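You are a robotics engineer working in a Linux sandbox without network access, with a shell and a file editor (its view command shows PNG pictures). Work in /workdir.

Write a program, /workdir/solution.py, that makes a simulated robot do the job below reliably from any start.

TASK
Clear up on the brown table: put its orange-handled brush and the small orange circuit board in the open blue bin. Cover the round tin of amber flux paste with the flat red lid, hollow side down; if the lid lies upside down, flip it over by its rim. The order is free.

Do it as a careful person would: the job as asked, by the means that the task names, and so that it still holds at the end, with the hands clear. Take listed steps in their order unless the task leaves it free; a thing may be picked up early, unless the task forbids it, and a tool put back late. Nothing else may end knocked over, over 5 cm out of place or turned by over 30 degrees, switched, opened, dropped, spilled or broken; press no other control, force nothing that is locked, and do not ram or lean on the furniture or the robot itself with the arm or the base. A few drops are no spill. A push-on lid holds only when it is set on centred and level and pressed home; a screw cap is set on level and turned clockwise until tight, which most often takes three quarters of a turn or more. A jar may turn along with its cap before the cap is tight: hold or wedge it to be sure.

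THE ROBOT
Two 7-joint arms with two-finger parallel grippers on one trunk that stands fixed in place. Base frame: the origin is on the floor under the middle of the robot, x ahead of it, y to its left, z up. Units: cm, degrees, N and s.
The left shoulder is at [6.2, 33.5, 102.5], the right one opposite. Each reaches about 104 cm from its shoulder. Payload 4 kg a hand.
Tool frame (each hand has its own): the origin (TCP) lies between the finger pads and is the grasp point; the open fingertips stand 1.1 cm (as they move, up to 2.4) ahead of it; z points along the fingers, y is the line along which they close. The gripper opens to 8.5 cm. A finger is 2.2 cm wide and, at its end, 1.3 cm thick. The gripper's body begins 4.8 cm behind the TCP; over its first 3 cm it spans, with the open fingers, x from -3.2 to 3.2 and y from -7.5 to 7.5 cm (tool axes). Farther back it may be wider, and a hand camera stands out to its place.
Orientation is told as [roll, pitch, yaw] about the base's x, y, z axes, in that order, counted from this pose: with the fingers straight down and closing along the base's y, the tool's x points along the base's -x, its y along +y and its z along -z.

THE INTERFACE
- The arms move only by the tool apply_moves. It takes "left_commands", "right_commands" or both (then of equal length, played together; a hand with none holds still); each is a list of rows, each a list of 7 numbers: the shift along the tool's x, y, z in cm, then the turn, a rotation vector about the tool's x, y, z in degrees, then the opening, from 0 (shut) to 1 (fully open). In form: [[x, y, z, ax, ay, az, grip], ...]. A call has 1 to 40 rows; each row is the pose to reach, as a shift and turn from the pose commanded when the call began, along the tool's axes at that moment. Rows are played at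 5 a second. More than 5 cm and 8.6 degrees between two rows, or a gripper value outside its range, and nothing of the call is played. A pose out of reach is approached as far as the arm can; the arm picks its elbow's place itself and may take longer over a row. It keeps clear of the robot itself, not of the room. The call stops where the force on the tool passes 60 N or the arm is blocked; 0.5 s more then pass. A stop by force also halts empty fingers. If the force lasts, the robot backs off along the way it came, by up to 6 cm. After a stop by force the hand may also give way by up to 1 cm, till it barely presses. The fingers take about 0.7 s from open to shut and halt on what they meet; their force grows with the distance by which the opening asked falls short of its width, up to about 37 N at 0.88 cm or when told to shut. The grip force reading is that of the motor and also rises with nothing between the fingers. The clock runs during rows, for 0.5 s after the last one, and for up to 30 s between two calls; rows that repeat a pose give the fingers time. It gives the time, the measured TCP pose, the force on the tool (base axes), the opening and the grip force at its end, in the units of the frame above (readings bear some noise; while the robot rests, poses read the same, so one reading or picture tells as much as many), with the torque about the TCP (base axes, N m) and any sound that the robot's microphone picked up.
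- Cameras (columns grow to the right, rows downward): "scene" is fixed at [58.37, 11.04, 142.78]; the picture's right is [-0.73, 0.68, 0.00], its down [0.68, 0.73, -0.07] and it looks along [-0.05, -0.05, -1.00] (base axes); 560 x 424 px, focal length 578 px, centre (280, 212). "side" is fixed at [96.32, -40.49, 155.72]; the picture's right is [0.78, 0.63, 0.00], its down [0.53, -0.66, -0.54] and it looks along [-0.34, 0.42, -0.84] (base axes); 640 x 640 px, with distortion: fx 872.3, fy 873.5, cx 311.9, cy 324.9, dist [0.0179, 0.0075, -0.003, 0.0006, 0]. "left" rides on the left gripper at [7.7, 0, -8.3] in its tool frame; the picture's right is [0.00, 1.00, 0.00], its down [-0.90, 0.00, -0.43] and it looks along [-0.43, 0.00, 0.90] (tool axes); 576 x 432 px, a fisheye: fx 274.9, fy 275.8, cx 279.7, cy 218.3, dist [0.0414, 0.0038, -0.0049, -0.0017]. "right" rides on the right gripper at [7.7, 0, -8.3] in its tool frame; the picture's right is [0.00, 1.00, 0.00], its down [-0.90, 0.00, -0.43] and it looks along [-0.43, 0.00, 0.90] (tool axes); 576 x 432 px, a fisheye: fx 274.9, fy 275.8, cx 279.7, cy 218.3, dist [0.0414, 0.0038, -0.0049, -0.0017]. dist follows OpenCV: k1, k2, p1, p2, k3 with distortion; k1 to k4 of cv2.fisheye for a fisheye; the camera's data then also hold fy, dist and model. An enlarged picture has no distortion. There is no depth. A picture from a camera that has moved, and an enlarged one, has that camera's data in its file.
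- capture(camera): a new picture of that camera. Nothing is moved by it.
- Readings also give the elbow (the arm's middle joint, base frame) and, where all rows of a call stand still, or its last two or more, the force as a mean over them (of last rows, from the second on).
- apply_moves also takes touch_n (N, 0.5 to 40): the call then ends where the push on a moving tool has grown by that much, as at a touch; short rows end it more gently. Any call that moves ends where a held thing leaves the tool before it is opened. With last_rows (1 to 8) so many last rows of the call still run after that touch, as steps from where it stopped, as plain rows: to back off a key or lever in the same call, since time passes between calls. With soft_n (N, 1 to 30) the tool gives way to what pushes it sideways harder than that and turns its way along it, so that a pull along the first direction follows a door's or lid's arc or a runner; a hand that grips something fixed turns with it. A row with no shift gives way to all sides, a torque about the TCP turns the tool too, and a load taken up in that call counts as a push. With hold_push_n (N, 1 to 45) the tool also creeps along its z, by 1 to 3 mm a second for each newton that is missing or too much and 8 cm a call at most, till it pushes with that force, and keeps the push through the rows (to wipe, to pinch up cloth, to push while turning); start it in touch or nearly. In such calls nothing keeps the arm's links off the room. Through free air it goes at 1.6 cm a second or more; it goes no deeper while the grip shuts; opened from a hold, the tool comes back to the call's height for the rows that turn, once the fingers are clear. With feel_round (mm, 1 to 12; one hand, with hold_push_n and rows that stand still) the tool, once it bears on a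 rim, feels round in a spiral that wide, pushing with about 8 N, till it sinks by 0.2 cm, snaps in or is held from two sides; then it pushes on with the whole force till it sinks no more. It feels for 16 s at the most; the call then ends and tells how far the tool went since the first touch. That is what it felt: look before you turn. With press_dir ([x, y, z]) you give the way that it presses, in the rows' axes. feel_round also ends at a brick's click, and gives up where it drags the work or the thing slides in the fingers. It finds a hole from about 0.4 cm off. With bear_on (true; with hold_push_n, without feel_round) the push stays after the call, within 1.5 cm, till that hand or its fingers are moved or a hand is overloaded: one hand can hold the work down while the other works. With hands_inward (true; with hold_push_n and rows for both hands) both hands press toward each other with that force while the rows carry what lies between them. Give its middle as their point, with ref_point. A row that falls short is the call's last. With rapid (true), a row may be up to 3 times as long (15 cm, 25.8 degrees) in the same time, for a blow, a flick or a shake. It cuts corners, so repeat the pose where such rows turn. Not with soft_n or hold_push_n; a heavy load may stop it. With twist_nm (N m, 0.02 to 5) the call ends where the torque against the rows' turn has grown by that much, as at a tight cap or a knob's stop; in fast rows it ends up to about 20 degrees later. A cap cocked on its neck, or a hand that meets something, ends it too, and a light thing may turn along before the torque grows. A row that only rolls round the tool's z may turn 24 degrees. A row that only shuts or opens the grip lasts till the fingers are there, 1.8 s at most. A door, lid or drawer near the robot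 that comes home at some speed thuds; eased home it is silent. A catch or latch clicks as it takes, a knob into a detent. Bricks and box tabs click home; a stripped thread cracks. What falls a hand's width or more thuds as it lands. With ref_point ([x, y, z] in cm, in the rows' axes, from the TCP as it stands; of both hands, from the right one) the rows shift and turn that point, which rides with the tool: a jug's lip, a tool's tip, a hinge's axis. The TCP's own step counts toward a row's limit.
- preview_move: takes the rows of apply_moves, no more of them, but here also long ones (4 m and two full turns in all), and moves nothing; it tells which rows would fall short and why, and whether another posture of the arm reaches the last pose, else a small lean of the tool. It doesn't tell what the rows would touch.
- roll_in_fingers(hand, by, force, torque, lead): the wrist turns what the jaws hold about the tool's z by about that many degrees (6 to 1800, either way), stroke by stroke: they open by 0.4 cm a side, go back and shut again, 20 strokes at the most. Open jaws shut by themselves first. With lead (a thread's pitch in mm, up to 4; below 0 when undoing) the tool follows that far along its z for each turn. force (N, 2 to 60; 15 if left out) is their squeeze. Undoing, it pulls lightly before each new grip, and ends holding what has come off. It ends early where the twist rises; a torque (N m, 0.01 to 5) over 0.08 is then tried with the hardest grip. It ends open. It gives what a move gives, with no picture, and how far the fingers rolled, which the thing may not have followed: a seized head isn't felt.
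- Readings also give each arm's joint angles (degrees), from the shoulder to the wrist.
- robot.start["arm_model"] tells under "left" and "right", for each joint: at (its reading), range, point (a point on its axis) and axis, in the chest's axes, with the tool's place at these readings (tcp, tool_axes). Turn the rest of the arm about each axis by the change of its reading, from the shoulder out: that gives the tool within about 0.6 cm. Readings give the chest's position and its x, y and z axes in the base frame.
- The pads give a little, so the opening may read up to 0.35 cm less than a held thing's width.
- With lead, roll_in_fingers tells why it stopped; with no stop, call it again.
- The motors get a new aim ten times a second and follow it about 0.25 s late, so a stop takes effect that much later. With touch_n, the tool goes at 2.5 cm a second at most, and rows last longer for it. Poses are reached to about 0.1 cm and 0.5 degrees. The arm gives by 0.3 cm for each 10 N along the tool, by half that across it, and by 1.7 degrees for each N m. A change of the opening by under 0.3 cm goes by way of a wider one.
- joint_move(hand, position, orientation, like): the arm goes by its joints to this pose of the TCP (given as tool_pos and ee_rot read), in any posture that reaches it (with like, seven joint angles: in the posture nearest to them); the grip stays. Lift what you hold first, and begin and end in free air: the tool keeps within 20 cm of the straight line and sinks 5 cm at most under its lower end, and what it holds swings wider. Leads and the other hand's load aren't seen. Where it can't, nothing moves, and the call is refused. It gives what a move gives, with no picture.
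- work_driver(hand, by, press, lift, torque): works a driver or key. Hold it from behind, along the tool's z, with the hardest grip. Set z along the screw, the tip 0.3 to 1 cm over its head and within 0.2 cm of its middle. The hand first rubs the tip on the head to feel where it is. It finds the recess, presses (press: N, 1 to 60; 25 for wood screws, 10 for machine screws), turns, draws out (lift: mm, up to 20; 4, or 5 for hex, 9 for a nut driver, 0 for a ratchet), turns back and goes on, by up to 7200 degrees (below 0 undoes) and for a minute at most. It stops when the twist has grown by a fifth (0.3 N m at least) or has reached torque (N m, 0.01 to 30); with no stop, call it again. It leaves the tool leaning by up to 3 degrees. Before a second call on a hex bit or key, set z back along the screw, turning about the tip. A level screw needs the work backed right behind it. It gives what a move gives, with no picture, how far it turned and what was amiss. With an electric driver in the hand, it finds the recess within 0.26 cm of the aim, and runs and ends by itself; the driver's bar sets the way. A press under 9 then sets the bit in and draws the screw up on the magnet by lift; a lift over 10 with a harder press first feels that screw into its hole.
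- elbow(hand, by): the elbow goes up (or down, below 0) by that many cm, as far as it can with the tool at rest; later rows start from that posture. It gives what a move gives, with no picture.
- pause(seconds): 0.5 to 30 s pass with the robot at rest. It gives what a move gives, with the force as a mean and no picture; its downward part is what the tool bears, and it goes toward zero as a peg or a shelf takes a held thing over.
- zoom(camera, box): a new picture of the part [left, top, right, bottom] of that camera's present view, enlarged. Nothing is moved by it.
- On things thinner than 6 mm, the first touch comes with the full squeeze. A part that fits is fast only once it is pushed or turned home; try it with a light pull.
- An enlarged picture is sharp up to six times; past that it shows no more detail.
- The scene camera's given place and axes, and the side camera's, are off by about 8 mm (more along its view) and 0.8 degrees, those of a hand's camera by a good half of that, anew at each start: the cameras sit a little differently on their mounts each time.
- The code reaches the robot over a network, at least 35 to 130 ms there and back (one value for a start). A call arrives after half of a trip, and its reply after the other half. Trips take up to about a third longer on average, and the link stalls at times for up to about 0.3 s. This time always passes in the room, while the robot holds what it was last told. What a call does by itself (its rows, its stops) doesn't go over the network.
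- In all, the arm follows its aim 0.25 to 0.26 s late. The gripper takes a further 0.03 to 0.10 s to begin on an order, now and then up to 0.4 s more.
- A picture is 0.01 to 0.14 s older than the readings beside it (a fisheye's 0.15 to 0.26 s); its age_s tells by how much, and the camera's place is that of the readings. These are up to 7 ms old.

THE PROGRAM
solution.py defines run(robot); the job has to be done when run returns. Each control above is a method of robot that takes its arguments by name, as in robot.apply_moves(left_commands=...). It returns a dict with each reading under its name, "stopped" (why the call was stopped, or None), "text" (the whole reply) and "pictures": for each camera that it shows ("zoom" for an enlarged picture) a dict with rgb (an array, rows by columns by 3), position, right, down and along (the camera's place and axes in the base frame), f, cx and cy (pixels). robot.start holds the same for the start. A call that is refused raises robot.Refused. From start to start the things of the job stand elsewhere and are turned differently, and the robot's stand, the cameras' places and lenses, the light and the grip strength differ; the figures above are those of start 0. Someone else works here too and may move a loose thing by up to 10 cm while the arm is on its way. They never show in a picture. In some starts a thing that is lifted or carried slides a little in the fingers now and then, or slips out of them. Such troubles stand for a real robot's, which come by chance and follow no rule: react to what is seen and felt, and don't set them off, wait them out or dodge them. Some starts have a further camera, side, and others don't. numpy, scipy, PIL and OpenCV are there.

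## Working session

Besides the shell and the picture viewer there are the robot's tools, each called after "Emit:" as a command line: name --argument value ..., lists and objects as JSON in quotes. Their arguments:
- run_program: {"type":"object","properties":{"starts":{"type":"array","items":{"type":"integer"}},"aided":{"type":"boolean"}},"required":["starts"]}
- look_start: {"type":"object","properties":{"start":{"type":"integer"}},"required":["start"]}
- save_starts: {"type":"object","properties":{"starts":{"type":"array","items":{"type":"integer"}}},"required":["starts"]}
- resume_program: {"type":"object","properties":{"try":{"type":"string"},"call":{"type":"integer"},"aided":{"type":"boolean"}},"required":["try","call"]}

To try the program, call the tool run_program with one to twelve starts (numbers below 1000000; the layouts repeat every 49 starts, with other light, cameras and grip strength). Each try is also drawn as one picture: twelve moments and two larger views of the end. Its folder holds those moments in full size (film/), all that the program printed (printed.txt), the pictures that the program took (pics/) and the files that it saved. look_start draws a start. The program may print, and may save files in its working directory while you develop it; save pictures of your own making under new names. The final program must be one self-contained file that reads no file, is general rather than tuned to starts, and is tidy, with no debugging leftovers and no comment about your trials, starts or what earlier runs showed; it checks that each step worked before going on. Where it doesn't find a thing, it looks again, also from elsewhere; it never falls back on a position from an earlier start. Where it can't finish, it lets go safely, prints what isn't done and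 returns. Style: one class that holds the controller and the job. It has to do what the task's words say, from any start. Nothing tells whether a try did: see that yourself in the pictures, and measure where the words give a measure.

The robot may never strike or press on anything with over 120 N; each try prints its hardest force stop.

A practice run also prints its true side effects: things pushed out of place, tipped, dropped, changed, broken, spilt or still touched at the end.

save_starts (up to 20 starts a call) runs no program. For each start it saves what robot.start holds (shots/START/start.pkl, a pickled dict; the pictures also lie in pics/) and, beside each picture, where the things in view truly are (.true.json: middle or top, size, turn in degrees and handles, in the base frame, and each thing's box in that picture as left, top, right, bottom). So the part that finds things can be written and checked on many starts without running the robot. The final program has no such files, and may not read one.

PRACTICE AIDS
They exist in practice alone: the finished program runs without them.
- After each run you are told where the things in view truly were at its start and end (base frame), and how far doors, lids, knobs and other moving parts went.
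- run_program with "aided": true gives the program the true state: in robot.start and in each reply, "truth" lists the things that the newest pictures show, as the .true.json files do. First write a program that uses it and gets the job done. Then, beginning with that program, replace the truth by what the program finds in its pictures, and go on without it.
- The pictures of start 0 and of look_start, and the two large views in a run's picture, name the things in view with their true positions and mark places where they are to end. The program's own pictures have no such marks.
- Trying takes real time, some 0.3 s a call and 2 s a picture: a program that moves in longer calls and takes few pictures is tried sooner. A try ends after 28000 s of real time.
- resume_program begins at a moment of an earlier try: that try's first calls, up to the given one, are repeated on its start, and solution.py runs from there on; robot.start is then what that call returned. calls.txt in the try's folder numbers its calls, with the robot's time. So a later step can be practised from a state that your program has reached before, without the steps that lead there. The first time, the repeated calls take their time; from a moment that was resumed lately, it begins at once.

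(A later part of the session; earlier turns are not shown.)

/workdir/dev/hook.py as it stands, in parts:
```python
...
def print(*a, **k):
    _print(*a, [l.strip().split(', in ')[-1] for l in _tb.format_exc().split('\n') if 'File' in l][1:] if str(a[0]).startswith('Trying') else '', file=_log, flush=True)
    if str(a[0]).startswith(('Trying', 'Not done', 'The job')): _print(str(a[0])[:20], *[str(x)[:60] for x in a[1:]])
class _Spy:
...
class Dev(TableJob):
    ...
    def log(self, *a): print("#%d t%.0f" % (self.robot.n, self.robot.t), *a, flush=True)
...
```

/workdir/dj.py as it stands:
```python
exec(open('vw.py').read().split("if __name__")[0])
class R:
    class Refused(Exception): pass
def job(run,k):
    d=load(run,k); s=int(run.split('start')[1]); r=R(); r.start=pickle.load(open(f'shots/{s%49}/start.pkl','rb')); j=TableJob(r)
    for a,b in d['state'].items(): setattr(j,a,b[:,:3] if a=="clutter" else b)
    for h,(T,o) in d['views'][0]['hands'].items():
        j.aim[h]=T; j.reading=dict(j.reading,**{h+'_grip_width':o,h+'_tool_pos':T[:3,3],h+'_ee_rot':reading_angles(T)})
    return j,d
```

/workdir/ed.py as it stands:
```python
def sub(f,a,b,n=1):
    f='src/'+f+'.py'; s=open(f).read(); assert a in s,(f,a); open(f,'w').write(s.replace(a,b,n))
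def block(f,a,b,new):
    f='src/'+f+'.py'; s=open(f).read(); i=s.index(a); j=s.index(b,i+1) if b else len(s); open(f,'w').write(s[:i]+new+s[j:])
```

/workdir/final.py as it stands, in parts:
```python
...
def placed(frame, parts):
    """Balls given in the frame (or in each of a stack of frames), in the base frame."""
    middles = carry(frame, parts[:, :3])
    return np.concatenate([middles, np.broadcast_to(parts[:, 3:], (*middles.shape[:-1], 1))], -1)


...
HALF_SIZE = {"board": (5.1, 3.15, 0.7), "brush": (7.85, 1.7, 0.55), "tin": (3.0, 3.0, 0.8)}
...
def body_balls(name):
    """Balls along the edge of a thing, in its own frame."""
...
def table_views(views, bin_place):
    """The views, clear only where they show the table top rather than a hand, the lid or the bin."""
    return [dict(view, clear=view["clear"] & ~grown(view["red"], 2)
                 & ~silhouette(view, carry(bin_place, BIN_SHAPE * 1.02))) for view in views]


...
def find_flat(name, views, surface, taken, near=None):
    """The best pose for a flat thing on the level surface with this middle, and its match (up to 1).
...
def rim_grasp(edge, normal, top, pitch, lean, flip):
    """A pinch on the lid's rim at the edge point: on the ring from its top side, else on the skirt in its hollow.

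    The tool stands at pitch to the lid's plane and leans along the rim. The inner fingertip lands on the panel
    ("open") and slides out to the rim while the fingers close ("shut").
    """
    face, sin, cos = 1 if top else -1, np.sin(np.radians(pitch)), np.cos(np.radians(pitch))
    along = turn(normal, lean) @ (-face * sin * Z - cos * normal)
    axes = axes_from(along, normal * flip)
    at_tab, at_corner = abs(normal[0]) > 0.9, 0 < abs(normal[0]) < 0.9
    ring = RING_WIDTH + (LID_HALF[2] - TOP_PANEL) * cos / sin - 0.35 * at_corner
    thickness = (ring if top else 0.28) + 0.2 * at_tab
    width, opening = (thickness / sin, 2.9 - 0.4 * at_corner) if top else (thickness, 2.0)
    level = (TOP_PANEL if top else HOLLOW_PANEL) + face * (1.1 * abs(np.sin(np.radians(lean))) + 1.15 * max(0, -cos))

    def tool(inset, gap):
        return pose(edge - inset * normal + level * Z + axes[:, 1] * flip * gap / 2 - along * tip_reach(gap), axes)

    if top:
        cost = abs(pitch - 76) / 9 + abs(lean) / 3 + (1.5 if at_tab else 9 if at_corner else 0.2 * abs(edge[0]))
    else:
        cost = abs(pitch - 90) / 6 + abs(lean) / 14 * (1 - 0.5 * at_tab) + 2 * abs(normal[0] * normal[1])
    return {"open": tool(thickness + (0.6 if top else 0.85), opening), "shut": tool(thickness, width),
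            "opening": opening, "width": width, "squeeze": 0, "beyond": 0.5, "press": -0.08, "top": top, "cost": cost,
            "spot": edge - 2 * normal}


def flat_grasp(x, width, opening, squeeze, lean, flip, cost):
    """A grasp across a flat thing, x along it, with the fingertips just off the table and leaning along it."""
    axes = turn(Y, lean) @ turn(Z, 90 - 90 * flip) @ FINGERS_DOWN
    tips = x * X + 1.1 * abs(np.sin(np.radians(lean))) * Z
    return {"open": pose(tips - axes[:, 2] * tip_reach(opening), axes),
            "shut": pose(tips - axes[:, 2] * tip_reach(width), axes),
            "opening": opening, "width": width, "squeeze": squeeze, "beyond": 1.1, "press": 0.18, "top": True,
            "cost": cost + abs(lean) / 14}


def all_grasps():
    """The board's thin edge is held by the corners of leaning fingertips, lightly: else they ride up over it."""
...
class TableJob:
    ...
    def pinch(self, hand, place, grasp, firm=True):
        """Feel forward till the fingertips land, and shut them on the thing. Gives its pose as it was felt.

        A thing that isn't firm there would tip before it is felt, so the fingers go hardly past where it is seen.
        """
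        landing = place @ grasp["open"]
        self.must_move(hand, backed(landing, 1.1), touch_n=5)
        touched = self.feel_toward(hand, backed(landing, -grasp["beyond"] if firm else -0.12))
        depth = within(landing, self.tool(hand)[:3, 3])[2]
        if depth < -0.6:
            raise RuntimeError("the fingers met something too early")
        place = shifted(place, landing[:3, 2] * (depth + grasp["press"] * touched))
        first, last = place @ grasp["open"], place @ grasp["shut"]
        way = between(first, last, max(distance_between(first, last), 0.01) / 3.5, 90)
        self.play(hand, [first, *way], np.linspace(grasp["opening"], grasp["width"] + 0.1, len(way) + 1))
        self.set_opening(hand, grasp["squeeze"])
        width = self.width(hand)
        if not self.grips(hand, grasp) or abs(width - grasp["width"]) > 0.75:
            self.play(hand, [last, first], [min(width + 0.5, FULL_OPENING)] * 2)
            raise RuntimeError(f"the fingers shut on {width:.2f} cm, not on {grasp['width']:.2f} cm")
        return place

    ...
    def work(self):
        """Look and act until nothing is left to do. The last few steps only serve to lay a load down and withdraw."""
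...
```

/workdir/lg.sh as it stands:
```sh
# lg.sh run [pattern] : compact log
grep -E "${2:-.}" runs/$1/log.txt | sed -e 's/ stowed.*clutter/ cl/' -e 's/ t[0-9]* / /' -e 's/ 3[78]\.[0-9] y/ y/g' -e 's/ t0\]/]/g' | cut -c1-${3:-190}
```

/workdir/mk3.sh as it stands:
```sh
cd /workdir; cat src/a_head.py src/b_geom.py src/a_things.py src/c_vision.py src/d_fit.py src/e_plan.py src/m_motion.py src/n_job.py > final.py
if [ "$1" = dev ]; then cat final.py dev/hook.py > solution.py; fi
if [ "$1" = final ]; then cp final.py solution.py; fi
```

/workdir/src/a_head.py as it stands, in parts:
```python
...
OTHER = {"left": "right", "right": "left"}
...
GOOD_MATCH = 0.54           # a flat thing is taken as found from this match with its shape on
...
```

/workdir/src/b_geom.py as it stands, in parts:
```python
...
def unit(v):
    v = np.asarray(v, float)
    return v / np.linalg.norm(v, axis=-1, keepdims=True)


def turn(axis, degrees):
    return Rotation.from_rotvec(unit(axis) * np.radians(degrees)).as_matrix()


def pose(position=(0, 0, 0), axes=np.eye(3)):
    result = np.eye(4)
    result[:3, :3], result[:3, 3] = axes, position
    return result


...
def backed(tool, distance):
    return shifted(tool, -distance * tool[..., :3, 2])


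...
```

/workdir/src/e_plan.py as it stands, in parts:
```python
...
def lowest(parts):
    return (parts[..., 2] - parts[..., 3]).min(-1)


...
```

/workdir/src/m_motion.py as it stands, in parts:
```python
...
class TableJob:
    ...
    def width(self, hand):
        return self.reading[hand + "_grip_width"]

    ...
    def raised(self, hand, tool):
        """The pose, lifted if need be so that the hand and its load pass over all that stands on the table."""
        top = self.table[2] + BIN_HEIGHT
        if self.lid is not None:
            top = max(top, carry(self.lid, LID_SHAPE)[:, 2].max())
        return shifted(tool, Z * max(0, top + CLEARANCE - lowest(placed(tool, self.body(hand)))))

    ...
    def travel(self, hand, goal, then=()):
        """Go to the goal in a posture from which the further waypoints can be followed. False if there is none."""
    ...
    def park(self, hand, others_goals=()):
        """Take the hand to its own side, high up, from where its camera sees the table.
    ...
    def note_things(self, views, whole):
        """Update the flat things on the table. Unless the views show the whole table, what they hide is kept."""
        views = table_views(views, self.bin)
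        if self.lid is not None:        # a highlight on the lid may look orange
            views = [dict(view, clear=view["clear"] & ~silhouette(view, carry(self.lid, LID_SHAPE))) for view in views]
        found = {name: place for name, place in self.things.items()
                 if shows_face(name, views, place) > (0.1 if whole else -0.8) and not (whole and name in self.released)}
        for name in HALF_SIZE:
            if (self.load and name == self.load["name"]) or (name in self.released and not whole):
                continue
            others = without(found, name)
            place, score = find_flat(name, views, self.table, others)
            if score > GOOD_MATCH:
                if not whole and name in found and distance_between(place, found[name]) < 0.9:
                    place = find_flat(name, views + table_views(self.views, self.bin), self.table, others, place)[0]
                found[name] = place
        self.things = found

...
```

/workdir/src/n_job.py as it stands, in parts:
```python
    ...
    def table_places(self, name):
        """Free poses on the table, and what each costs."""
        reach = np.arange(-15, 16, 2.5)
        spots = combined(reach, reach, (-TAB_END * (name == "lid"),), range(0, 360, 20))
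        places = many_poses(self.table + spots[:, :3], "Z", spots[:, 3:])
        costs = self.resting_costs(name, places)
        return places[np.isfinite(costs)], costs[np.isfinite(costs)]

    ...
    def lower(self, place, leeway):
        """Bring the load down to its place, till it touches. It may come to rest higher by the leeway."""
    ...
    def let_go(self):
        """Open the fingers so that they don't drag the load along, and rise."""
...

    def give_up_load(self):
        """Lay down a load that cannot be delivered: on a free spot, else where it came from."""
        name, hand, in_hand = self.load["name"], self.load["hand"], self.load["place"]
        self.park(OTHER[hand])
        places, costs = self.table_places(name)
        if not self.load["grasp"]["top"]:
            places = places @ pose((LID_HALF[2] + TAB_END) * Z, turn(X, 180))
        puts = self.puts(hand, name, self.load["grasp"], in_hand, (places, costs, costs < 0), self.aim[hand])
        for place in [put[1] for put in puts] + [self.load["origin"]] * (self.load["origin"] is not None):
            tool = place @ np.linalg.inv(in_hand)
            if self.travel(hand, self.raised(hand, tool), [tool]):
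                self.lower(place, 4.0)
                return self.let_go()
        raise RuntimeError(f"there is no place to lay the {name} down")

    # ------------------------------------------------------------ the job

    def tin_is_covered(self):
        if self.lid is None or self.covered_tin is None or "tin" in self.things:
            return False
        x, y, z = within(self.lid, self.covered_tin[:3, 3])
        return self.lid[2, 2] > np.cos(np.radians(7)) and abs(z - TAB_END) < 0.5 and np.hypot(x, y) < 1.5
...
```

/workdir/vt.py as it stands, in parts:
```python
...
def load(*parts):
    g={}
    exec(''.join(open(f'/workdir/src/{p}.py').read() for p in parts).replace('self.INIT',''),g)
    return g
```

```bash
cd /workdir && cat src/a_things.py | sed -n 1,125p; grep -h -A3 'hand_over' /dev/null; for f in runs/0[234]*/log.txt; do awk -v f=$f '/hand_over/{h=1} h&&/pinch/{p=$0; sub(/.*in thing/,"",p)} h&&/feel/{q=$3" "$4} h&&/felt/{w=$NF; h=2} h==2&&/load v/{print substr(f,6,12),p,q,w,$7,$9; h=0}' $f; done
```

```text
# ---------------------------------------------------------------- shapes

def combined(*axes):
    return np.array(list(itertools.product(*axes)), float)


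def without(things, *names):
    return {name: place for name, place in things.items() if name not in names}


def balls(radius, xs, ys, zs):
    return combined(xs, ys, zs, [radius])


def as_balls(points, radius=0.0):
    return np.column_stack([points, np.full(len(points), radius)])


def placed(frame, parts):
    """Balls given in the frame (or in each of a stack of frames), in the base frame."""
    middles = carry(frame, parts[:, :3])
    return np.concatenate([middles, np.broadcast_to(parts[:, 3:], (*middles.shape[:-1], 1))], -1)


def rounded_outline(half_x, half_y, radius, z):
    angles = np.radians(np.linspace(0, 90, 7))
    corner = np.column_stack([half_x - radius + radius * np.cos(angles), half_y - radius + radius * np.sin(angles),
                              np.full(len(angles), z)])
    return np.vstack([corner * [*signs, 1] for signs in combined((1, -1), (1, -1))])


def finger_balls(opening):
    """Balls (x, y, z, radius) that make up the ends of the fingers, in the tool frame."""
    tip, half, sides = tip_reach(opening), opening / 2, np.array([[-1], [1]])
    return np.vstack([balls(0.4, (-0.7, 0.7), (sides * (half + np.array([0.4, 0.9]))).flat, (tip - 0.4,)),
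                      balls(0.65, (-0.5, 0.5), sides[:, 0] * (half + 0.65), tip - np.array([1.2, 2.1, 3.0]))])


def hand_balls(opening):
    """Balls that make up the fingers, their knuckles, the gripper's body, its camera and the wrist."""
    knuckle = np.array([opening / 2 + 2.5, tip_reach(opening) - 5.2])
    links = [(*knuckle, 1.0), (*(knuckle - (1.4, -0.8)), 1.1), (*(knuckle + (1.3, -7.8)) / 2, 1.6)]
    return np.vstack([
        finger_balls(opening),
        [(x, side * y, z, radius) for y, z, radius in links for side in (-1, 1) for x in (-0.55, 0.55)],
        balls(3.8, (0,), (0,), (-8.6, -11.5)),
        balls(4.6, (0,), (0,), np.arange(-15, -36, -4.0)),
        balls(2.0, (-3.8, 5.5, 8.4), (-1, 1), (-9.8,)),
        balls(2.4, (5.8,), (-2.6, 0, 2.6), (-15.2,))])


def arm_balls(tool, opening, elbow):
    """Balls on all of an arm that may hide something from a camera, in the base frame."""
    links = np.vstack([balls(1.0, (0,), (-6.7, 6.7), np.arange(-9, -3.5)), balls(1.0, (0,), (-5, 5), (-8.6,))])
    forearm = np.linspace(backed(tool, WRIST_BEHIND_TCP)[:3, 3], elbow, 8)
    return np.vstack([placed(tool, np.vstack([hand_balls(opening), links])), as_balls(forearm, 5.5)])


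# The lid's frame lies in the middle of its body: x along it, z out of its top. Its top has a raised ring round a
# sunk panel; its hollow side has a thin skirt, and at each end a tab on which it stands.
LID_HALF = np.array([8.5, 4.9, 0.85])
RING_WIDTH, TOP_PANEL, HOLLOW_PANEL, TAB_END = 1.25, 0.48, 0.18, -1.85
LID_SHAPE = np.vstack([rounded_outline(8.52, 4.9, 2.95, -0.82), rounded_outline(8.52, 4.9, 2.95, 0.55),
                       rounded_outline(8.1, 4.48, 2.53, 0.85), combined((-8.55, 8.55), (-2.35, 2.35), (-1.78, 0.3))])
LID_UNDERSIDE = np.vstack([rounded_outline(8.4, 4.8, 2.85, -0.82),
                           combined(np.arange(-5.5, 5.6, 0.5), (-4.8, 4.8), (-0.82,)),
                           combined((-8.5, 8.5), np.linspace(-2.3, 2.3, 9), (TAB_END, -0.82)),
                           combined(np.arange(-7, 7.1, 0.5), np.arange(-3.5, 3.6, 0.5), (HOLLOW_PANEL,))])

# The bin's frame lies in the middle of its foot, with the low wall toward -y. Boxes are (middle, half size).
BIN_SHAPE = np.vstack([combined((-7.37, 7.37), (-11.62, 11.62), (12.3,)), combined((-6.9, 6.9), (-10.9, 10.9), (0,))])
BIN_HEIGHT, BIN_FLOOR = 12.5, 0.4
BIN_BOXES = np.array([[(side * 7.15, 0, 6.25), (0.35, 11.75, 6.25)] for side in (-1, 1)]
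                     + [[(side * 6.8, -11.4, 6.25), (0.7, 0.35, 6.25)] for side in (-1, 1)]
                     + [[(0, 11.3, 6.25), (7.5, 0.45, 6.25)], [(0, 10.7, 11), (7.5, 0.9, 0.9)],
                        [(0, -11.2, 3.4), (7.5, 0.55, 3.4)], [(0, 0, 0), (7, 11, BIN_FLOOR)]])
BIN_EDGES = np.array([(-7.3, -11.5, 12.4), (-7.3, 11.5, 12.4), (7.3, 11.5, 12.4), (7.3, -11.5, 12.4),
                      (6.5, -11.2, 12.4), (6.5, -11.2, 6.6), (-6.5, -11.2, 6.6), (-6.5, -11.2, 12.4)])

# Flat things have their frame on the table under their middle, x along them (the brush: toward its bristles).
TABLE_HALF = 20.85
HALF_SIZE = {"board": (5.1, 3.15, 0.7), "brush": (7.85, 1.7, 0.55), "tin": (3.0, 3.0, 0.8)}
FLAT_BOXES = {"board": [(0, 0, HALF_SIZE["board"])], "brush": [(-3.5, 0, (4.35, 1, 0.55)), (4.35, 0, (3.5, 1.7, 0.55))],
              "tin": [(0, yaw, (3, 1.25, 0.8)) for yaw in (0, 45, 90, 135)]}       # x of the middle, yaw, half size
FACE_HEIGHT = {"board": 0.3, "brush": 0.8, "tin": 1.5}
HANDLE_PROFILE = ((-7.85, -7.6, -7.0, -5.0, -1.0, 0.4, 1.6, 2.6), (0.1, 0.6, 0.95, 0.9, 0.6, 0.75, 1.6, 1.65))


def body_balls(name):
    """Balls along the edge of a thing, in its own frame."""
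    if name == "lid":
        rim = np.vstack([rounded_outline(7.7, 4.1, 2.1, 0)[::2], combined(np.arange(-4.2, 5, 1.4), (-4.1, 4.1), (0,))])
        return np.vstack([as_balls(rim, 0.85),
                          balls(0.3, (-8.5, 8.5), np.linspace(-2.3, 2.3, 7), (TAB_END + 0.3, -0.5))])
    x, y, z = HALF_SIZE[name]
    return balls(z, np.linspace(z - x, x - z, 9), (z - y, 0, y - z), (z,))


def flat_boxes(things):
    """Boxes (pose, half size) round flat things in these poses."""
    return [(place @ flat_pose(x, 0, half[2], yaw), np.array(half))
            for name, place in things.items() for x, yaw, half in FLAT_BOXES[name]]


def face_of(name, points):
    """Which points in its own frame lie on the orange face of a flat thing."""
    x, y = points[..., 0], points[..., 1]
    if name == "tin":
        return np.hypot(x, y) < 2.8
    if name == "board":
        return (np.abs(x) < HALF_SIZE[name][0]) & (np.abs(y) < HALF_SIZE[name][1])
    return np.abs(y) < np.interp(x, *HANDLE_PROFILE, left=0, right=0)


022_start1/l  [ 0.   -4.81  2.64] [ 0.    0.24 -0.97]  feel True 1.30 0.60 2.8
022_start15/  [ 4.2  -4.43  2.83] [ 0.    0.07 -1.  ]  feel True 1.20 0.14 2.3
022_start24/  [ 4.2  -4.81  2.64] [ 0.    0.24 -0.97]  feel True 1.27 0.19 0.4
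022_start31/  [0.   5.3  2.21] [ 0.   -0.47 -0.88]  feel False 2.08 1.07 18.8
022_start4/l  [-4.2  -5.06  2.45] [ 0.    0.36 -0.93]  feel True 1.36 0.28 2.0
022_start5/l  [0.   5.06 2.45] [ 0.   -0.36 -0.93]  feel True 1.41 0.18 1.1
022_start8/l  [-4.2  -5.06  2.45] [ 0.    0.36 -0.93]  feel True 1.42 0.17 4.5
025_start45/  [ 2.1  -5.3   2.21] [ 0.    0.47 -0.88]   feel True 1.42 0.50 9.0
025_start7/l  [-2.1  -5.3   2.21] [ 0.    0.47 -0.88]   feel True 1.42 0.91 11.9
028_start2/l  [0.   4.81 2.64] [ 0.   -0.24 -0.97]   feel True 1.28 0.09 0.2
028_start8/l  [-4.2   5.3   2.21] [ 0.   -0.47 -0.88]   feel False 1.51 1.29 18.5
030_start20/  [-2.1   4.76 -2.2 ] [ 0. -0.  1.]   feel True 0.31 0.34 0.7
030_start20/  [4.2  5.3  2.21] [ 0.   -0.47 -0.88]   feel True 1.46 0.59 7.7
030_start29/  [ 0.   -5.06  2.45] [ 0.    0.36 -0.93]   feel False 1.42 0.28 1.0
033_start196  [9.   0.   2.15] [-0.47  0.   -0.88]   feel True 1.54 1.28 9.4
033_start208  [4.2  4.81 2.64] [ 0.   -0.24 -0.97]   feel True 1.29 0.24 3.9
033_start210  [-9.    0.    2.15] [ 0.47  0.   -0.88]   feel True 1.62 0.57 4.7
033_start212  [4.2  5.3  2.21] [ 0.   -0.47 -0.88]   feel True 1.57 0.95 17.1
033_start221  [-2.1  -5.06  2.45] [ 0.    0.36 -0.93]   feel True 1.38 0.18 1.1
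033_start226  [ 0.   -4.81  2.64] [ 0.    0.24 -0.97]   feel False 1.31 0.16 3.5
033_start229  [ 0.   -4.81  2.64] [ 0.    0.24 -0.97]   feel True 1.28 0.24 2.0
033_start231  [-4.2  -5.06  2.45] [ 0.    0.36 -0.93]   feel False 1.33 0.31 4.9
033_start237  [0.   5.3  2.21] [ 0.   -0.47 -0.88]   feel False 1.51 0.89 9.6
033_start240  [ 0.   -5.06  2.45] [ 0.    0.36 -0.93]   feel True 1.41 0.16 0.8
034_start10/  [ 0.   -5.06  2.45] [ 0.    0.36 -0.93]   feel True 1.39 0.30 1.2
034_start14/  [-4.2   4.81  2.64] [ 0.   -0.24 -0.97]   feel False 1.23 0.20 3.5
035_start245  [ 0.   -5.3   2.21] [ 0.    0.47 -0.88]   feel False 1.44 0.59 8.7
035_start250  [0.   5.3  2.21] [ 0.   -0.47 -0.88]   feel True 1.47 0.64 10.4
035_start254  [ 4.2  -4.81  2.64] [ 0.    0.24 -0.97]   feel True 1.30 0.02 0.6
035_start255  [0.   5.3  2.21] [ 0.   -0.47 -0.88]   feel False 1.48 0.62 8.9
035_start256  [ 2.1  -5.3   2.21] [ 0.    0.47 -0.88]   feel False 1.53 1.32 17.2
035_start278  [ 0.   -5.06  2.45] [ 0.    0.36 -0.93]   feel True 1.37 0.24 1.0
036_start31/  [ 0.   -5.3   2.21] [ 0.    0.47 -0.88]   feel True 1.53 0.36 15.7
036_start31/  [-2.1  -4.81  2.64] [ 0.    0.24 -0.97]   feel True 1.29 0.11 1.0
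037_start0/l  [8.76 0.   2.41] [-0.36  0.   -0.93]   feel True 1.38 0.72 5.1
037_start24/  [ 0.   -5.3   2.21] [ 0.    0.47 -0.88]   feel True 1.47 0.74 9.0
037_start31/  [0.   5.3  2.21] [ 0.   -0.47 -0.88]   feel False 1.43 0.27 6.8
040_start306  [-9.    0.    2.15] [ 0.47  0.   -0.88]   feel True 1.55 1.15 8.8
040_start319  [-2.1  -5.3   2.21] [ 0.    0.47 -0.88]   feel True 1.45 0.60 10.0
041_start319  [ 0.   -5.3   2.21] [ 0.    0.47 -0.88]   feel True 1.51 0.49 7.7
041_start324  [ 2.1  -4.81  2.64] [ 0.    0.24 -0.97]   feel True 1.28 0.20 1.2
041_start325  [0.   5.3  2.21] [ 0.   -0.47 -0.88]   feel False 2.03 1.05 23.3
041_start327  [ 0.   -4.81  2.64] [ 0.    0.24 -0.97]   feel True 1.27 0.12 0.2
041_start329  [-4.2  -5.06  2.45] [ 0.    0.36 -0.93]   feel False 1.41 0.42 1.2
```

```bash
cd /workdir && cat > t40.py <<'EOF'
exec(open('dj.py').read())
d=load('041_start329',11); d0=load('041_start329',10); st=d['state']
views=table_views(d['views']+d0['views'],st['bin'])
for n in HALF_SIZE:
    p,s=find_flat(n,views,st['table'],{}); print(n,p[:2,3],s)
# real scores in first surveys
import collections; S=collections.defaultdict(list)
for f in sorted(glob.glob('runs/04*/v05.pkl'))+sorted(glob.glob('runs/035*/v05.pkl')):
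    run=f.split('/')[1]
    for l in open(f'runs/{run}/log.txt'):
        if 'survey v' in l:
            k=int(l.split('survey v')[1].split()[0])
            if k<5: continue
            try: a,b=load(run,k),load(run,k+1)
            except FileNotFoundError: continue
            vs=table_views(a['views']+load(run,k-1)['views'],b['state']['bin'])
            for n in ('board','brush'):
                p,s=find_flat(n,vs,b['state']['table'],{}); t=a['truth'].get({'board':'audio board','brush':'flat brush'}[n])
                if t: S[n,bool(np.linalg.norm(p[:2,3]-t['centre'][:2])<1)].append(round(float(s),2))
for k in S: print(k,np.percentile(S[k],[0,10,50,90,100]),len(S[k]))
EOF
python3 t40.py
cat > t41.py <<'EOF'
import glob,re,numpy as np,collections
exec(open('final.py').read())
G=all_grasps(); C=collections.defaultdict(list)
for f in sorted(glob.glob('runs/0[34]*/log.txt')):
    g=None
    for l in open(f):
        m=re.search(r'^#.* fetch (\w+)',l)
        if m: cur=m.group(1); ho=False
        if 'hand_over' in l and l.startswith('#'): ho=True
        m=re.search(r'pinch .* in thing \[(.*?)\] \[(.*?)\]',l)
        if m:
            p=np.array((m.group(1)+' '+m.group(2)).split(),float)
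            g=min(G[cur],key=lambda g:np.abs(np.r_[g['shut'][:3,3],g['shut'][:3,2]]-p).sum())
        m=re.search(r'felt .* w ([\d.]+)',l)
        if m and g: C[cur,g['top'],ho].append(float(m.group(1))-g['width'])
for k in C: print(k,len(C[k]),np.sort(C[k])[[0,1,len(C[k])//2,-4,-3,-2,-1]].round(2))
EOF
python3 t41.py
```

```text
board [71.35 -7.45] 0.5760128
brush [60.35  6.95] 0.62372535
tin [70.95 -7.15] 0.7888716
('board', True) [0.67 0.8  0.83 0.89 0.91] 81
('brush', True) [0.67 0.71 0.75 0.8  0.84] 54
('brush', False) [0.22 0.26 0.46 0.54 0.62] 53
('board', False) [0.27 0.29 0.42 0.54 0.58] 26
('brush', True, False) 73 [-0.1  -0.08  0.07  0.13  0.13  0.15  0.16]
('lid', False, False) 45 [-0.14 -0.14  0.03  0.14  0.16  0.16  0.16]
('board', True, False) 85 [-0.14 -0.12 -0.02  0.01  0.03  0.04  0.1 ]
('lid', True, True) 32 [-0.33 -0.33 -0.11 -0.07 -0.07 -0.07  0.39]
('lid', True, False) 63 [-0.42 -0.38 -0.11 -0.06 -0.06 -0.04 -0.04]
```

```bash
cd /workdir && cat > e13.py <<'EOF'
from ed import *
block('n_job','    def give_up_load','    # ------------------------------------------------------------ the job','''    def give_up_load(self):
        """Lay down a load that cannot be delivered: on a free spot, aslant if need be, else where it came from."""
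        name, hand, in_hand, grasp = (self.load[key] for key in ("name", "hand", "place", "grasp"))
        self.load["grasp"] = grasp = dict(grasp, open=backed(grasp["shut"], 3), opening=self.width(hand) + 1.5)
        self.park(OTHER[hand])
        spots, costs = self.table_places(name)
        side_up = turn(X, 0 if grasp["top"] else 180)
        hinge = unit(np.cross(side_up @ np.linalg.inv(in_hand)[:3, 3], Z))
        tilts = (0, 20, 40)
        places = np.concatenate([spots @ pose(axes=turn(hinge, tilt) @ side_up) for tilt in tilts])
        places[:, 2, 3] += self.table[2] - lowest(placed(places, body_balls(name)))
        costs = np.concatenate([costs + tilt / 2 for tilt in tilts])
        puts = self.puts(hand, name, grasp, in_hand, (places, costs, costs < 0), self.aim[hand])
        for place in [put[1] for put in puts] + [self.load["origin"]] * (self.load["origin"] is not None):
            tool = place @ np.linalg.inv(in_hand)
            if self.travel(hand, self.raised(hand, tool), [tool]):
                self.lower(place, 4.0)
                return self.let_go()
        raise RuntimeError(f"there is no place to lay the {name} down")

''')
sub('m_motion','''            if score > GOOD_MATCH:
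                if not whole''','''            if score > GOOD_MATCH + 0.12 * (name in self.stowed):
                if not whole''')
EOF
python3 e13.py && sh mk3.sh dev && grep -n "def turn" -A4 src/b_geom.py && grep -n "def unit" -A4 src/b_geom.py && cat > t42.py <<'EOF'
exec(open('dj.py').read())
j,d=job('041_start325',10)
j.park=lambda *a:None
def tr(hand,goal,then=()): return True
j.travel=tr
def lo(place,l): print('lower',place.round(2), 'tool', (place@np.linalg.inv(j.load['place'])).round(2))
j.lower=lo; j.let_go=lambda:None
import time;t=time.time();j.give_up_load();print(time.time()-t)
EOF
python3 t42.py
```

```text
8:def turn(axis, degrees):
9-    return Rotation.from_rotvec(unit(axis) * np.radians(degrees)).as_matrix()
10-
11-
12-def pose(position=(0, 0, 0), axes=np.eye(3)):
3:def unit(v):
4-    v = np.asarray(v, float)
5-    return v / np.linalg.norm(v, axis=-1, keepdims=True)
6-
7-
lower [[-0.5  -0.81  0.3  50.75]
 [ 0.87 -0.47  0.17  9.  ]
 [ 0.    0.34  0.94 40.65]
 [ 0.    0.    0.    1.  ]] tool [[ 0.48 -0.75  0.46 46.42]
 [-0.88 -0.41  0.25  6.57]
 [ 0.   -0.52 -0.85 43.55]
 [ 0.    0.    0.    1.  ]]
0.34639739990234375
```

Emit:
run_program --starts '[325]' --aided true

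```text
start 325: the program ran to its end; ended at 340 s after 179 calls; force stops 0; side effects: none; picture: runs/042_start325/film.png
truly, at the start (base frame, cm): flat brush middle [54.1, -2.3, 38.5], turned 16.0 degrees; parts bin middle [70.0, 17.9, 44.2], turned 87.0 degrees; audio board middle [60.1, -7.5, 38.7], turned -89.0 degrees; lid middle [67.7, 18.0, 39.2], turned 149.0 degrees; tin of flux paste middle [73.5, -4.1, 38.8], turned 93.0 degrees; piece of sleeving middle [49.7, -10.4, 38.3]; brass lug middle [54.5, -6.2, 38.1], turned -89.0 degrees; screw middle [47.2, -2.4, 38.3], turned -170.0 degrees
truly, at the end (base frame, cm): flat brush middle [69.8, 18.7, 38.9], turned 12.0 degrees; parts bin middle [70.0, 17.7, 44.2], turned 87.0 degrees; audio board middle [68.7, 17.7, 40.1], turned -64.0 degrees; lid middle [73.6, -3.9, 39.8], turned -72.0 degrees; tin of flux paste middle [73.5, -4.1, 38.8], turned 93.0 degrees; piece of sleeving middle [49.7, -10.4, 38.3]; brass lug middle [54.4, -6.2, 38.1], turned -89.0 degrees; screw middle [47.2, -2.4, 38.3], turned -170.0 degrees
truly, parts that move: fan rotor turns from 0 (shut) to 360 (open) degrees: -0 at the start, -0 to -0 on the way, -0 at the end; small pliers handle turns from 0 (shut) to 30 (open) degrees: 0 at the start, 0 to 0 on the way, 0 at the end; fan head turns from 0 (shut) to 25 (open) degrees: -0 at the start, -0 to -0 on the way, -0 at the end
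The job is done.
```

```bash
cd /workdir && sed -n 66,76p runs/041_start325/calls.txt; ls dev; cat > mkres.py <<'EOF'
# mkres.py run k : dev build that starts from the state saved with picture set k
import sys,pickle,base64,numpy as np
run,k=sys.argv[1],int(sys.argv[2]); s=int(run.split('start')[1])
d=pickle.load(open(f'runs/{run}/v{k:02d}.pkl','rb')); st=pickle.load(open(f'shots/{s%49}/start.pkl','rb'))
lens={h:{a:(b if a!='rgb' else np.zeros(b.shape[:2]+(0,),np.uint8)) for a,b in st['pictures'][h].items()} for h in ('left','right')}
blob=base64.b64encode(pickle.dumps((d['state'],st['arm_model'],lens,{k:v for k,v in st.items() if k.startswith('chest')}))).decode()
open('solution.py','w').write(open('final.py').read()+open('dev/hook.py').read()+f'''
def run(robot):
    import base64
    state,arm,lens,chest=_pk.loads(base64.b64decode("{blob}"))
    spy=_Spy(robot); spy.start={{**chest,**robot.start,"arm_model":arm,"pictures":lens}}
    j=Dev(spy)
    for a,b in state.items(): setattr(j,a,b)
    j.calibrated=True
    if j.load: j.opening[j.load["hand"]]=j.load["grasp"]["squeeze"]
    j.work()
''')
print(d['n'])
EOF
python3 mkres.py 041_start325 9
```

```text
66 117.5 s apply_moves
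67 118.5 s pause
68 118.6 s zoom
69 118.7 s zoom
70 120.8 s pause
71 120.9 s zoom
72 121.0 s zoom
73 123.2 s pause
74 123.2 s zoom
75 123.4 s zoom
e1.py
e10.py
e2.py
e3.py
e4.py
e5.py
e6.py
e7.py
e8.py
e9.py
exp_board.py
hook.py
inbin.py
lib0.py
mischief.py
vg.py
x1.py
x2.py
72
```

Emit:
resume_program --try "041_start325" --call 70 --aided true

```text
start 325: the program ran to its end; ended at 392 s after 153 calls; force stops 0; side effects: none; picture: runs/043_start325/film.png
truly, at the start (base frame, cm): flat brush middle [54.1, -2.3, 38.5], turned 16.0 degrees; parts bin middle [70.0, 17.9, 44.2], turned 87.0 degrees; audio board middle [60.1, -7.5, 38.7], turned -89.0 degrees; lid middle [67.7, 18.0, 39.2], turned 149.0 degrees; tin of flux paste middle [73.5, -4.1, 38.8], turned 93.0 degrees; piece of sleeving middle [49.7, -10.4, 38.3]; brass lug middle [54.5, -6.2, 38.1], turned -89.0 degrees; screw middle [47.2, -2.4, 38.3], turned -170.0 degrees
truly, at the end (base frame, cm): flat brush middle [69.8, 18.7, 38.9], turned 12.0 degrees; parts bin middle [70.0, 17.8, 44.2], turned 87.0 degrees; audio board middle [71.5, 17.6, 40.2], turned -63.0 degrees; lid middle [73.4, -3.9, 39.8], turned 66.0 degrees; tin of flux paste middle [73.5, -4.1, 38.8], turned 93.0 degrees; piece of sleeving middle [49.7, -10.4, 38.3]; brass lug middle [54.0, -6.2, 38.1], turned -89.0 degrees; screw middle [47.2, -2.4, 38.3], turned -170.0 degrees
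truly, parts that move: fan rotor turns from 0 (shut) to 360 (open) degrees: -0 at the start, -0 to -0 on the way, -0 at the end; small pliers handle turns from 0 (shut) to 30 (open) degrees: 0 at the start, 0 to 0 on the way, 0 at the end; fan head turns from 0 (shut) to 25 (open) degrees: -0 at the start, -0 to -0 on the way, -0 at the end
The job is done.
```

```bash
cd /workdir && sh lg.sh 043_start325 . 200 | head -30
```

```text
#3 load v1 True moved 0.33 cm 4.9 deg [53.9 -3.0 62.9 y-1 t99] (e0.00,0.01,-0.06 t99) w 2.02 
#10 load v2 True moved 0.23 cm 1.2 deg [74.6 17.9 55.0 y86 t1] (e-0.14,0.05,0.07 t1) w 2.02 
#13 glance v3 bin[69.8 18.0 y87](e-0.21,0.19) board[60.0 -6.9 y-179](e-0.15,0.60) brush[54.1 -1.9 y17](e-0.05,0.40) tin[73.6 -4.0 y0](e0.05,0.10) 
#13 lower lid [74.8 17.7 51.4 y87] tool [69.3 17.9 52.7 y-93 t134] 
#16   feel True short [0.02 0.07 0.51] 
#32 survey v5 bi lid[74.9 17.7 51.5 y88 t1](e-0.10,-0.03,0.20 t0) board[60.0 -7.5 y3](e-0.15,0.00) br ti cl 101 
#32 fetch lid ['2.4 l T', '3.9 l T', '3.9 l T'] 
#39 glance v6 bi li bo br ti 
#40 pinch left tool [69.8 18.0 53.7 y87 t159] in thing [0.   5.06 2.45] [ 0.   -0.36 -0.93]  
#42   feel True short [-0.07 -0.04  0.21] 
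#44   felt [ 0.07 -0.   -0.19] w 1.36 
#49 load v7 True moved 0.54 cm 2.2 deg [74.5 17.7 55.3 y85 t1] (e-0.27,-0.01,0.33 t1) w 1.36 
#52 glance v8 bi bo br ti 
#57 load v9 True moved 0.39 cm 2.0 deg [73.7 -4.3 54.8 y67 t2] (e-0.03,-0.17,0.12 t1) w 1.36 
#60 glance v10 bi bo br ti 
#60 lower lid [73.6 -4.0 39.9 y66] tool [69.0 -1.9 42.4 y67 t161] 
#63   feel True short [-0.16  0.01  0.44] 
#75 survey v12 bi lid[73.3 -3.8 40.1 y67 t2](e-0.12,0.07,0.28 t0) bo br cl 92 
#75 fetch brush ['4.2 l T', '5.1 l T', '6.5 l T'] 
#83 glance v13 bi li bo br 
#86 close v14 brush False score 0.88 d 0.00 orange 0.95 (e0.05,0.00) (e0.05,0.00) 
#86 pinch left tool [51.3 -3.2 40.6 y17 t168] in thing [-3.    0.    2.57] [ 0.21  0.   -0.98]  
#88   feel True short [-0.17  0.    1.04] 
#90   felt [ 0.05  0.01 -0.23] w 1.73 
#97 glance v15 bi li bo 
#97 lower brush [69.9 18.9 39.7 y12 t10] tool [67.5 18.3 43.0 y12 t178] 
#100   feel False short [ 0.02 -0.1   0.07] 
#113 survey v17 bi li bo cl 95 
#113 fetch board ['10.4 l T', '10.8 l T', '11.3 l T'] 
#121 glance v18 bi li bo 
```

```bash
cd /workdir && sed -i 's/^    j.work()$/    if {len(sys.argv)>3}: j.troubles=j.load["troubles"]+3; globals()["MOST_STEPS"]=0\n    j.work()/' mkres.py && python3 mkres.py 041_start325 9 force && tail -4 solution.py; sh lg.sh 041_start319 'load v|glance|fetch' 120
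```

```text
72
    j.calibrated=True
    if j.load: j.opening[j.load["hand"]]=j.load["grasp"]["squeeze"]
    if True: j.troubles=j.load["troubles"]+3; globals()["MOST_STEPS"]=0
    j.work()
#21 fetch brush ['5.2 l T', '6.3 l T', '7.6 l T'] 
#31 glance v4 bi li bo br ti 
#45 glance v6 bi li bo ti 
#60 fetch lid ['3.0 l H', '3.0 l H', '3.0 l H'] 
#66 glance v9 bi li bo ti 
#76 load v10 True moved 0.35 cm 6.5 deg [55.4 19.1 54.7 y82 t170] (e-0.01,-0.07,-0.13 t171) w 0.29 
#79 glance v11 bi bo ti 
#92 load v12 True moved 0.34 cm 1.0 deg [54.3 -3.7 63.0 y177 t90] (e0.06,0.08,-0.13 t90) w 0.29 
#105 load v13 True moved 0.49 cm 7.7 deg [54.3 -4.1 63.0 y-177 t88] (e0.10,-0.03,-0.11 t89) w 1.35 
#112 load v14 True moved 0.19 cm 0.7 deg [60.0 12.4 54.7 y-90 t1] (e0.02,-0.07,-0.16 t1) w 1.35 
#115 glance v15 bi bo 
#120 load v16 True moved 0.19 cm 1.0 deg [65.6 -3.3 55.0 y1 t1] (e0.01,0.13,-0.05 t1) w 1.35 
#123 glance v17 bi bo ti 
#128 load v18 True moved 0.10 cm 1.1 deg [60.1 12.4 54.8 y-90 t1] (e0.11,-0.04,-0.06 t1) w 1.35 
#131 glance v19 bi bo 
#148 fetch board ['9.0 l T', '10.6 l T', '10.9 l T'] 
#154 glance v22 bi li bo 
#168 glance v24 bi li 
```

Emit:
resume_program --try "041_start325" --call 70 --aided true

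```text
start 325: the program ran to its end; ended at 172 s after 22 calls; force stops 0; side effects: none; picture: runs/044_start325/film.png
truly, at the start (base frame, cm): flat brush middle [54.1, -2.3, 38.5], turned 16.0 degrees; parts bin middle [70.0, 17.9, 44.2], turned 87.0 degrees; audio board middle [60.1, -7.5, 38.7], turned -89.0 degrees; lid middle [67.7, 18.0, 39.2], turned 149.0 degrees; tin of flux paste middle [73.5, -4.1, 38.8], turned 93.0 degrees; piece of sleeving middle [49.7, -10.4, 38.3]; brass lug middle [54.5, -6.2, 38.1], turned -89.0 degrees; screw middle [47.2, -2.4, 38.3], turned -170.0 degrees
truly, at the end (base frame, cm): flat brush middle [54.1, -2.3, 38.5], turned 16.0 degrees; parts bin middle [70.0, 17.8, 44.2], turned 87.0 degrees; audio board middle [60.1, -7.5, 38.7], turned -89.0 degrees; lid middle [50.4, 8.8, 39.8], turned 119.0 degrees; tin of flux paste middle [73.5, -4.1, 38.8], turned 93.0 degrees; piece of sleeving middle [49.7, -10.4, 38.3]; brass lug middle [54.5, -6.2, 38.1], turned -89.0 degrees; screw middle [47.2, -2.4, 38.3], turned -170.0 degrees
Not done: the board
```

```bash
cd /workdir && sh lg.sh 044_start325 . 160 | head -4; python3 mkres.py 041_start319 11 force; sed -n '77,80p;166,168p' runs/041_start319/calls.txt
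```

```text
#3 lower lid [50.8 9.0 40.7 y120 t20] tool [46.4 6.6 43.6 y-61 t149] 
#6   feel True short [0.04 0.02 0.04] 
#20 survey v2 bin[69.9 17.8 y87](e-0.15,0.05) lid[50.3 8.9 39.9 y-61 t1](e-0.07,0.08,0.15 t0) board[60.0 -7.4 y3](e-0.15,0.10) brush[54.0 -2.3 y17](e-0.05,0.00)
Not done: the board is not seen in the bin; the brush is not seen in the bin; the tin is not covered 
79
77 137.8 s pause
78 137.8 s zoom
79 137.9 s zoom
80 142.7 s apply_moves
166 277.2 s pause
167 277.3 s zoom
168 277.4 s zoom
```

Emit:
resume_program --try "041_start319" --call 77 --aided true

```text
start 319: the program ran to its end; ended at 178 s after 20 calls; force stops 0; side effects: none; picture: runs/045_start319/film.png
truly, at the start (base frame, cm): flat brush middle [54.1, 2.7, 38.5], turned 16.0 degrees; parts bin middle [73.5, 17.5, 44.2], turned 0.0 degrees; audio board middle [47.4, 17.0, 38.7], turned 70.0 degrees; lid middle [55.5, 19.0, 39.9], turned -101.0 degrees; tin of flux paste middle [60.3, 12.4, 38.8], turned -90.0 degrees; piece of sleeving middle [49.7, -5.4, 38.3]; brass lug middle [54.5, -1.2, 38.1], turned -89.0 degrees; screw middle [47.2, 2.6, 38.3], turned -170.0 degrees; brown table middle [60.9, 9.1, 19.0], turned -90.0 degrees; long screwdriver middle [68.7, 62.0, 35.9], turned 6.0 degrees
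truly, at the end (base frame, cm): flat brush middle [73.4, 17.9, 38.9], turned -60.0 degrees; parts bin middle [73.5, 17.5, 44.2], turned 0.0 degrees; audio board middle [47.4, 17.0, 38.7], turned 70.0 degrees; lid middle [53.5, -1.1, 39.2], turned 160.0 degrees; tin of flux paste middle [60.3, 12.4, 38.8], turned -90.0 degrees; piece of sleeving middle [49.6, -5.5, 38.3]; fan rotor middle [61.3, -38.0, 39.4], turned to -0.0 degrees (shut 0.0, open 360.0); brass lug middle [54.5, -1.2, 38.1], turned -89.0 degrees
truly, parts that move: fan rotor turns from 0 (shut) to 360 (open) degrees: -0 at the start, -0 to -0 on the way, -0 at the end; fan head turns from 0 (shut) to 25 (open) degrees: -0 at the start, -0 to -0 on the way, -0 at the end; small pliers handle turns from 0 (shut) to 30 (open) degrees: 0 at the start, 0 to 0 on the way, 0 at the end
Not done: the board
```

```bash
cd /workdir && sh lg.sh 045_start319 . 160 | head -4; python3 mkres.py 041_start319 24 force
```

```text
#3 lower lid [53.2 -1.0 y-20 t180] tool [58.4 2.1 41.4 y159 t174] 
#6   feel True short [0.11 0.02 0.88] 
#18 survey v2 bin[73.5 17.5 y0](e0.03,-0.02) lid[53.5 -1.1 39.2 y-20 t177](e-0.01,0.04,0.03 t177) board[47.4 16.8 y160](e-0.05,-0.20) tin[60.4 12.4 y0](e0.05,0.
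Not done: the board is not seen in the bin; the tin is not covered 
168
```

Emit:
resume_program --try "041_start319" --call 166 --aided true

```text
start 319: the program ran to its end; ended at 315 s after 19 calls; force stops 0; side effects: none; picture: runs/046_start319/film.png
truly, at the start (base frame, cm): flat brush middle [54.1, 2.7, 38.5], turned 16.0 degrees; parts bin middle [73.5, 17.5, 44.2], turned 0.0 degrees; audio board middle [47.4, 17.0, 38.7], turned 70.0 degrees; lid middle [55.5, 19.0, 39.9], turned -101.0 degrees; tin of flux paste middle [60.3, 12.4, 38.8], turned -90.0 degrees; piece of sleeving middle [49.7, -5.4, 38.3]; brass lug middle [54.5, -1.2, 38.1], turned -89.0 degrees; screw middle [47.2, 2.6, 38.3], turned -170.0 degrees; brown table middle [60.9, 9.1, 19.0], turned -90.0 degrees; long screwdriver middle [68.7, 62.0, 35.9], turned 6.0 degrees
truly, at the end (base frame, cm): flat brush middle [73.4, 17.9, 38.9], turned -60.0 degrees; parts bin middle [73.5, 17.5, 44.2], turned 0.0 degrees; audio board middle [45.6, 19.4, 38.7], turned 9.0 degrees; lid middle [60.2, 12.3, 39.8], turned 91.0 degrees; tin of flux paste middle [60.3, 12.4, 38.8], turned -90.0 degrees; piece of sleeving middle [49.7, -5.4, 38.3]; fan rotor middle [61.3, -38.0, 39.4], turned to -0.0 degrees (shut 0.0, open 360.0); brass lug middle [54.5, -1.2, 38.1], turned -89.0 degrees
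truly, parts that move: fan rotor turns from 0 (shut) to 360 (open) degrees: -0 at the start, -0 to -0 on the way, -0 at the end; fan head turns from 0 (shut) to 25 (open) degrees: -0 at the start, -0 to -0 on the way, -0 at the end
Not done: the board
```

```bash
cd /workdir && cat > e14.py <<'EOF'
from ed import *
sub('e_plan','''        cost = abs(pitch - 76) / 9 + abs(lean) / 3 + (1.5 if at_tab else 9 if at_corner else 0.2 * abs(edge[0]))
''','''        cost = (max(abs(pitch - 76) / 9, (71 - pitch) / 3) + abs(lean) / 3
                + (1.5 if at_tab else 9 if at_corner else 0.2 * abs(edge[0])))
''')
sub('e_plan','''            "spot": edge - 2 * normal}''','''            "widest": width + (0.3 if top else 0.75), "spot": edge - 2 * normal}''')
sub('e_plan','''            "cost": cost + abs(lean) / 14}''','''            "widest": width + 0.75, "cost": cost + abs(lean) / 14}''')
sub('n_job','''abs(width - grasp["width"]) > 0.75:''','''not grasp["width"] - 0.75 < width < grasp["widest"]:''')
EOF
python3 e14.py && sh mk3.sh dev && awk 'length>120' final.py | wc -l
```

```text
0
```

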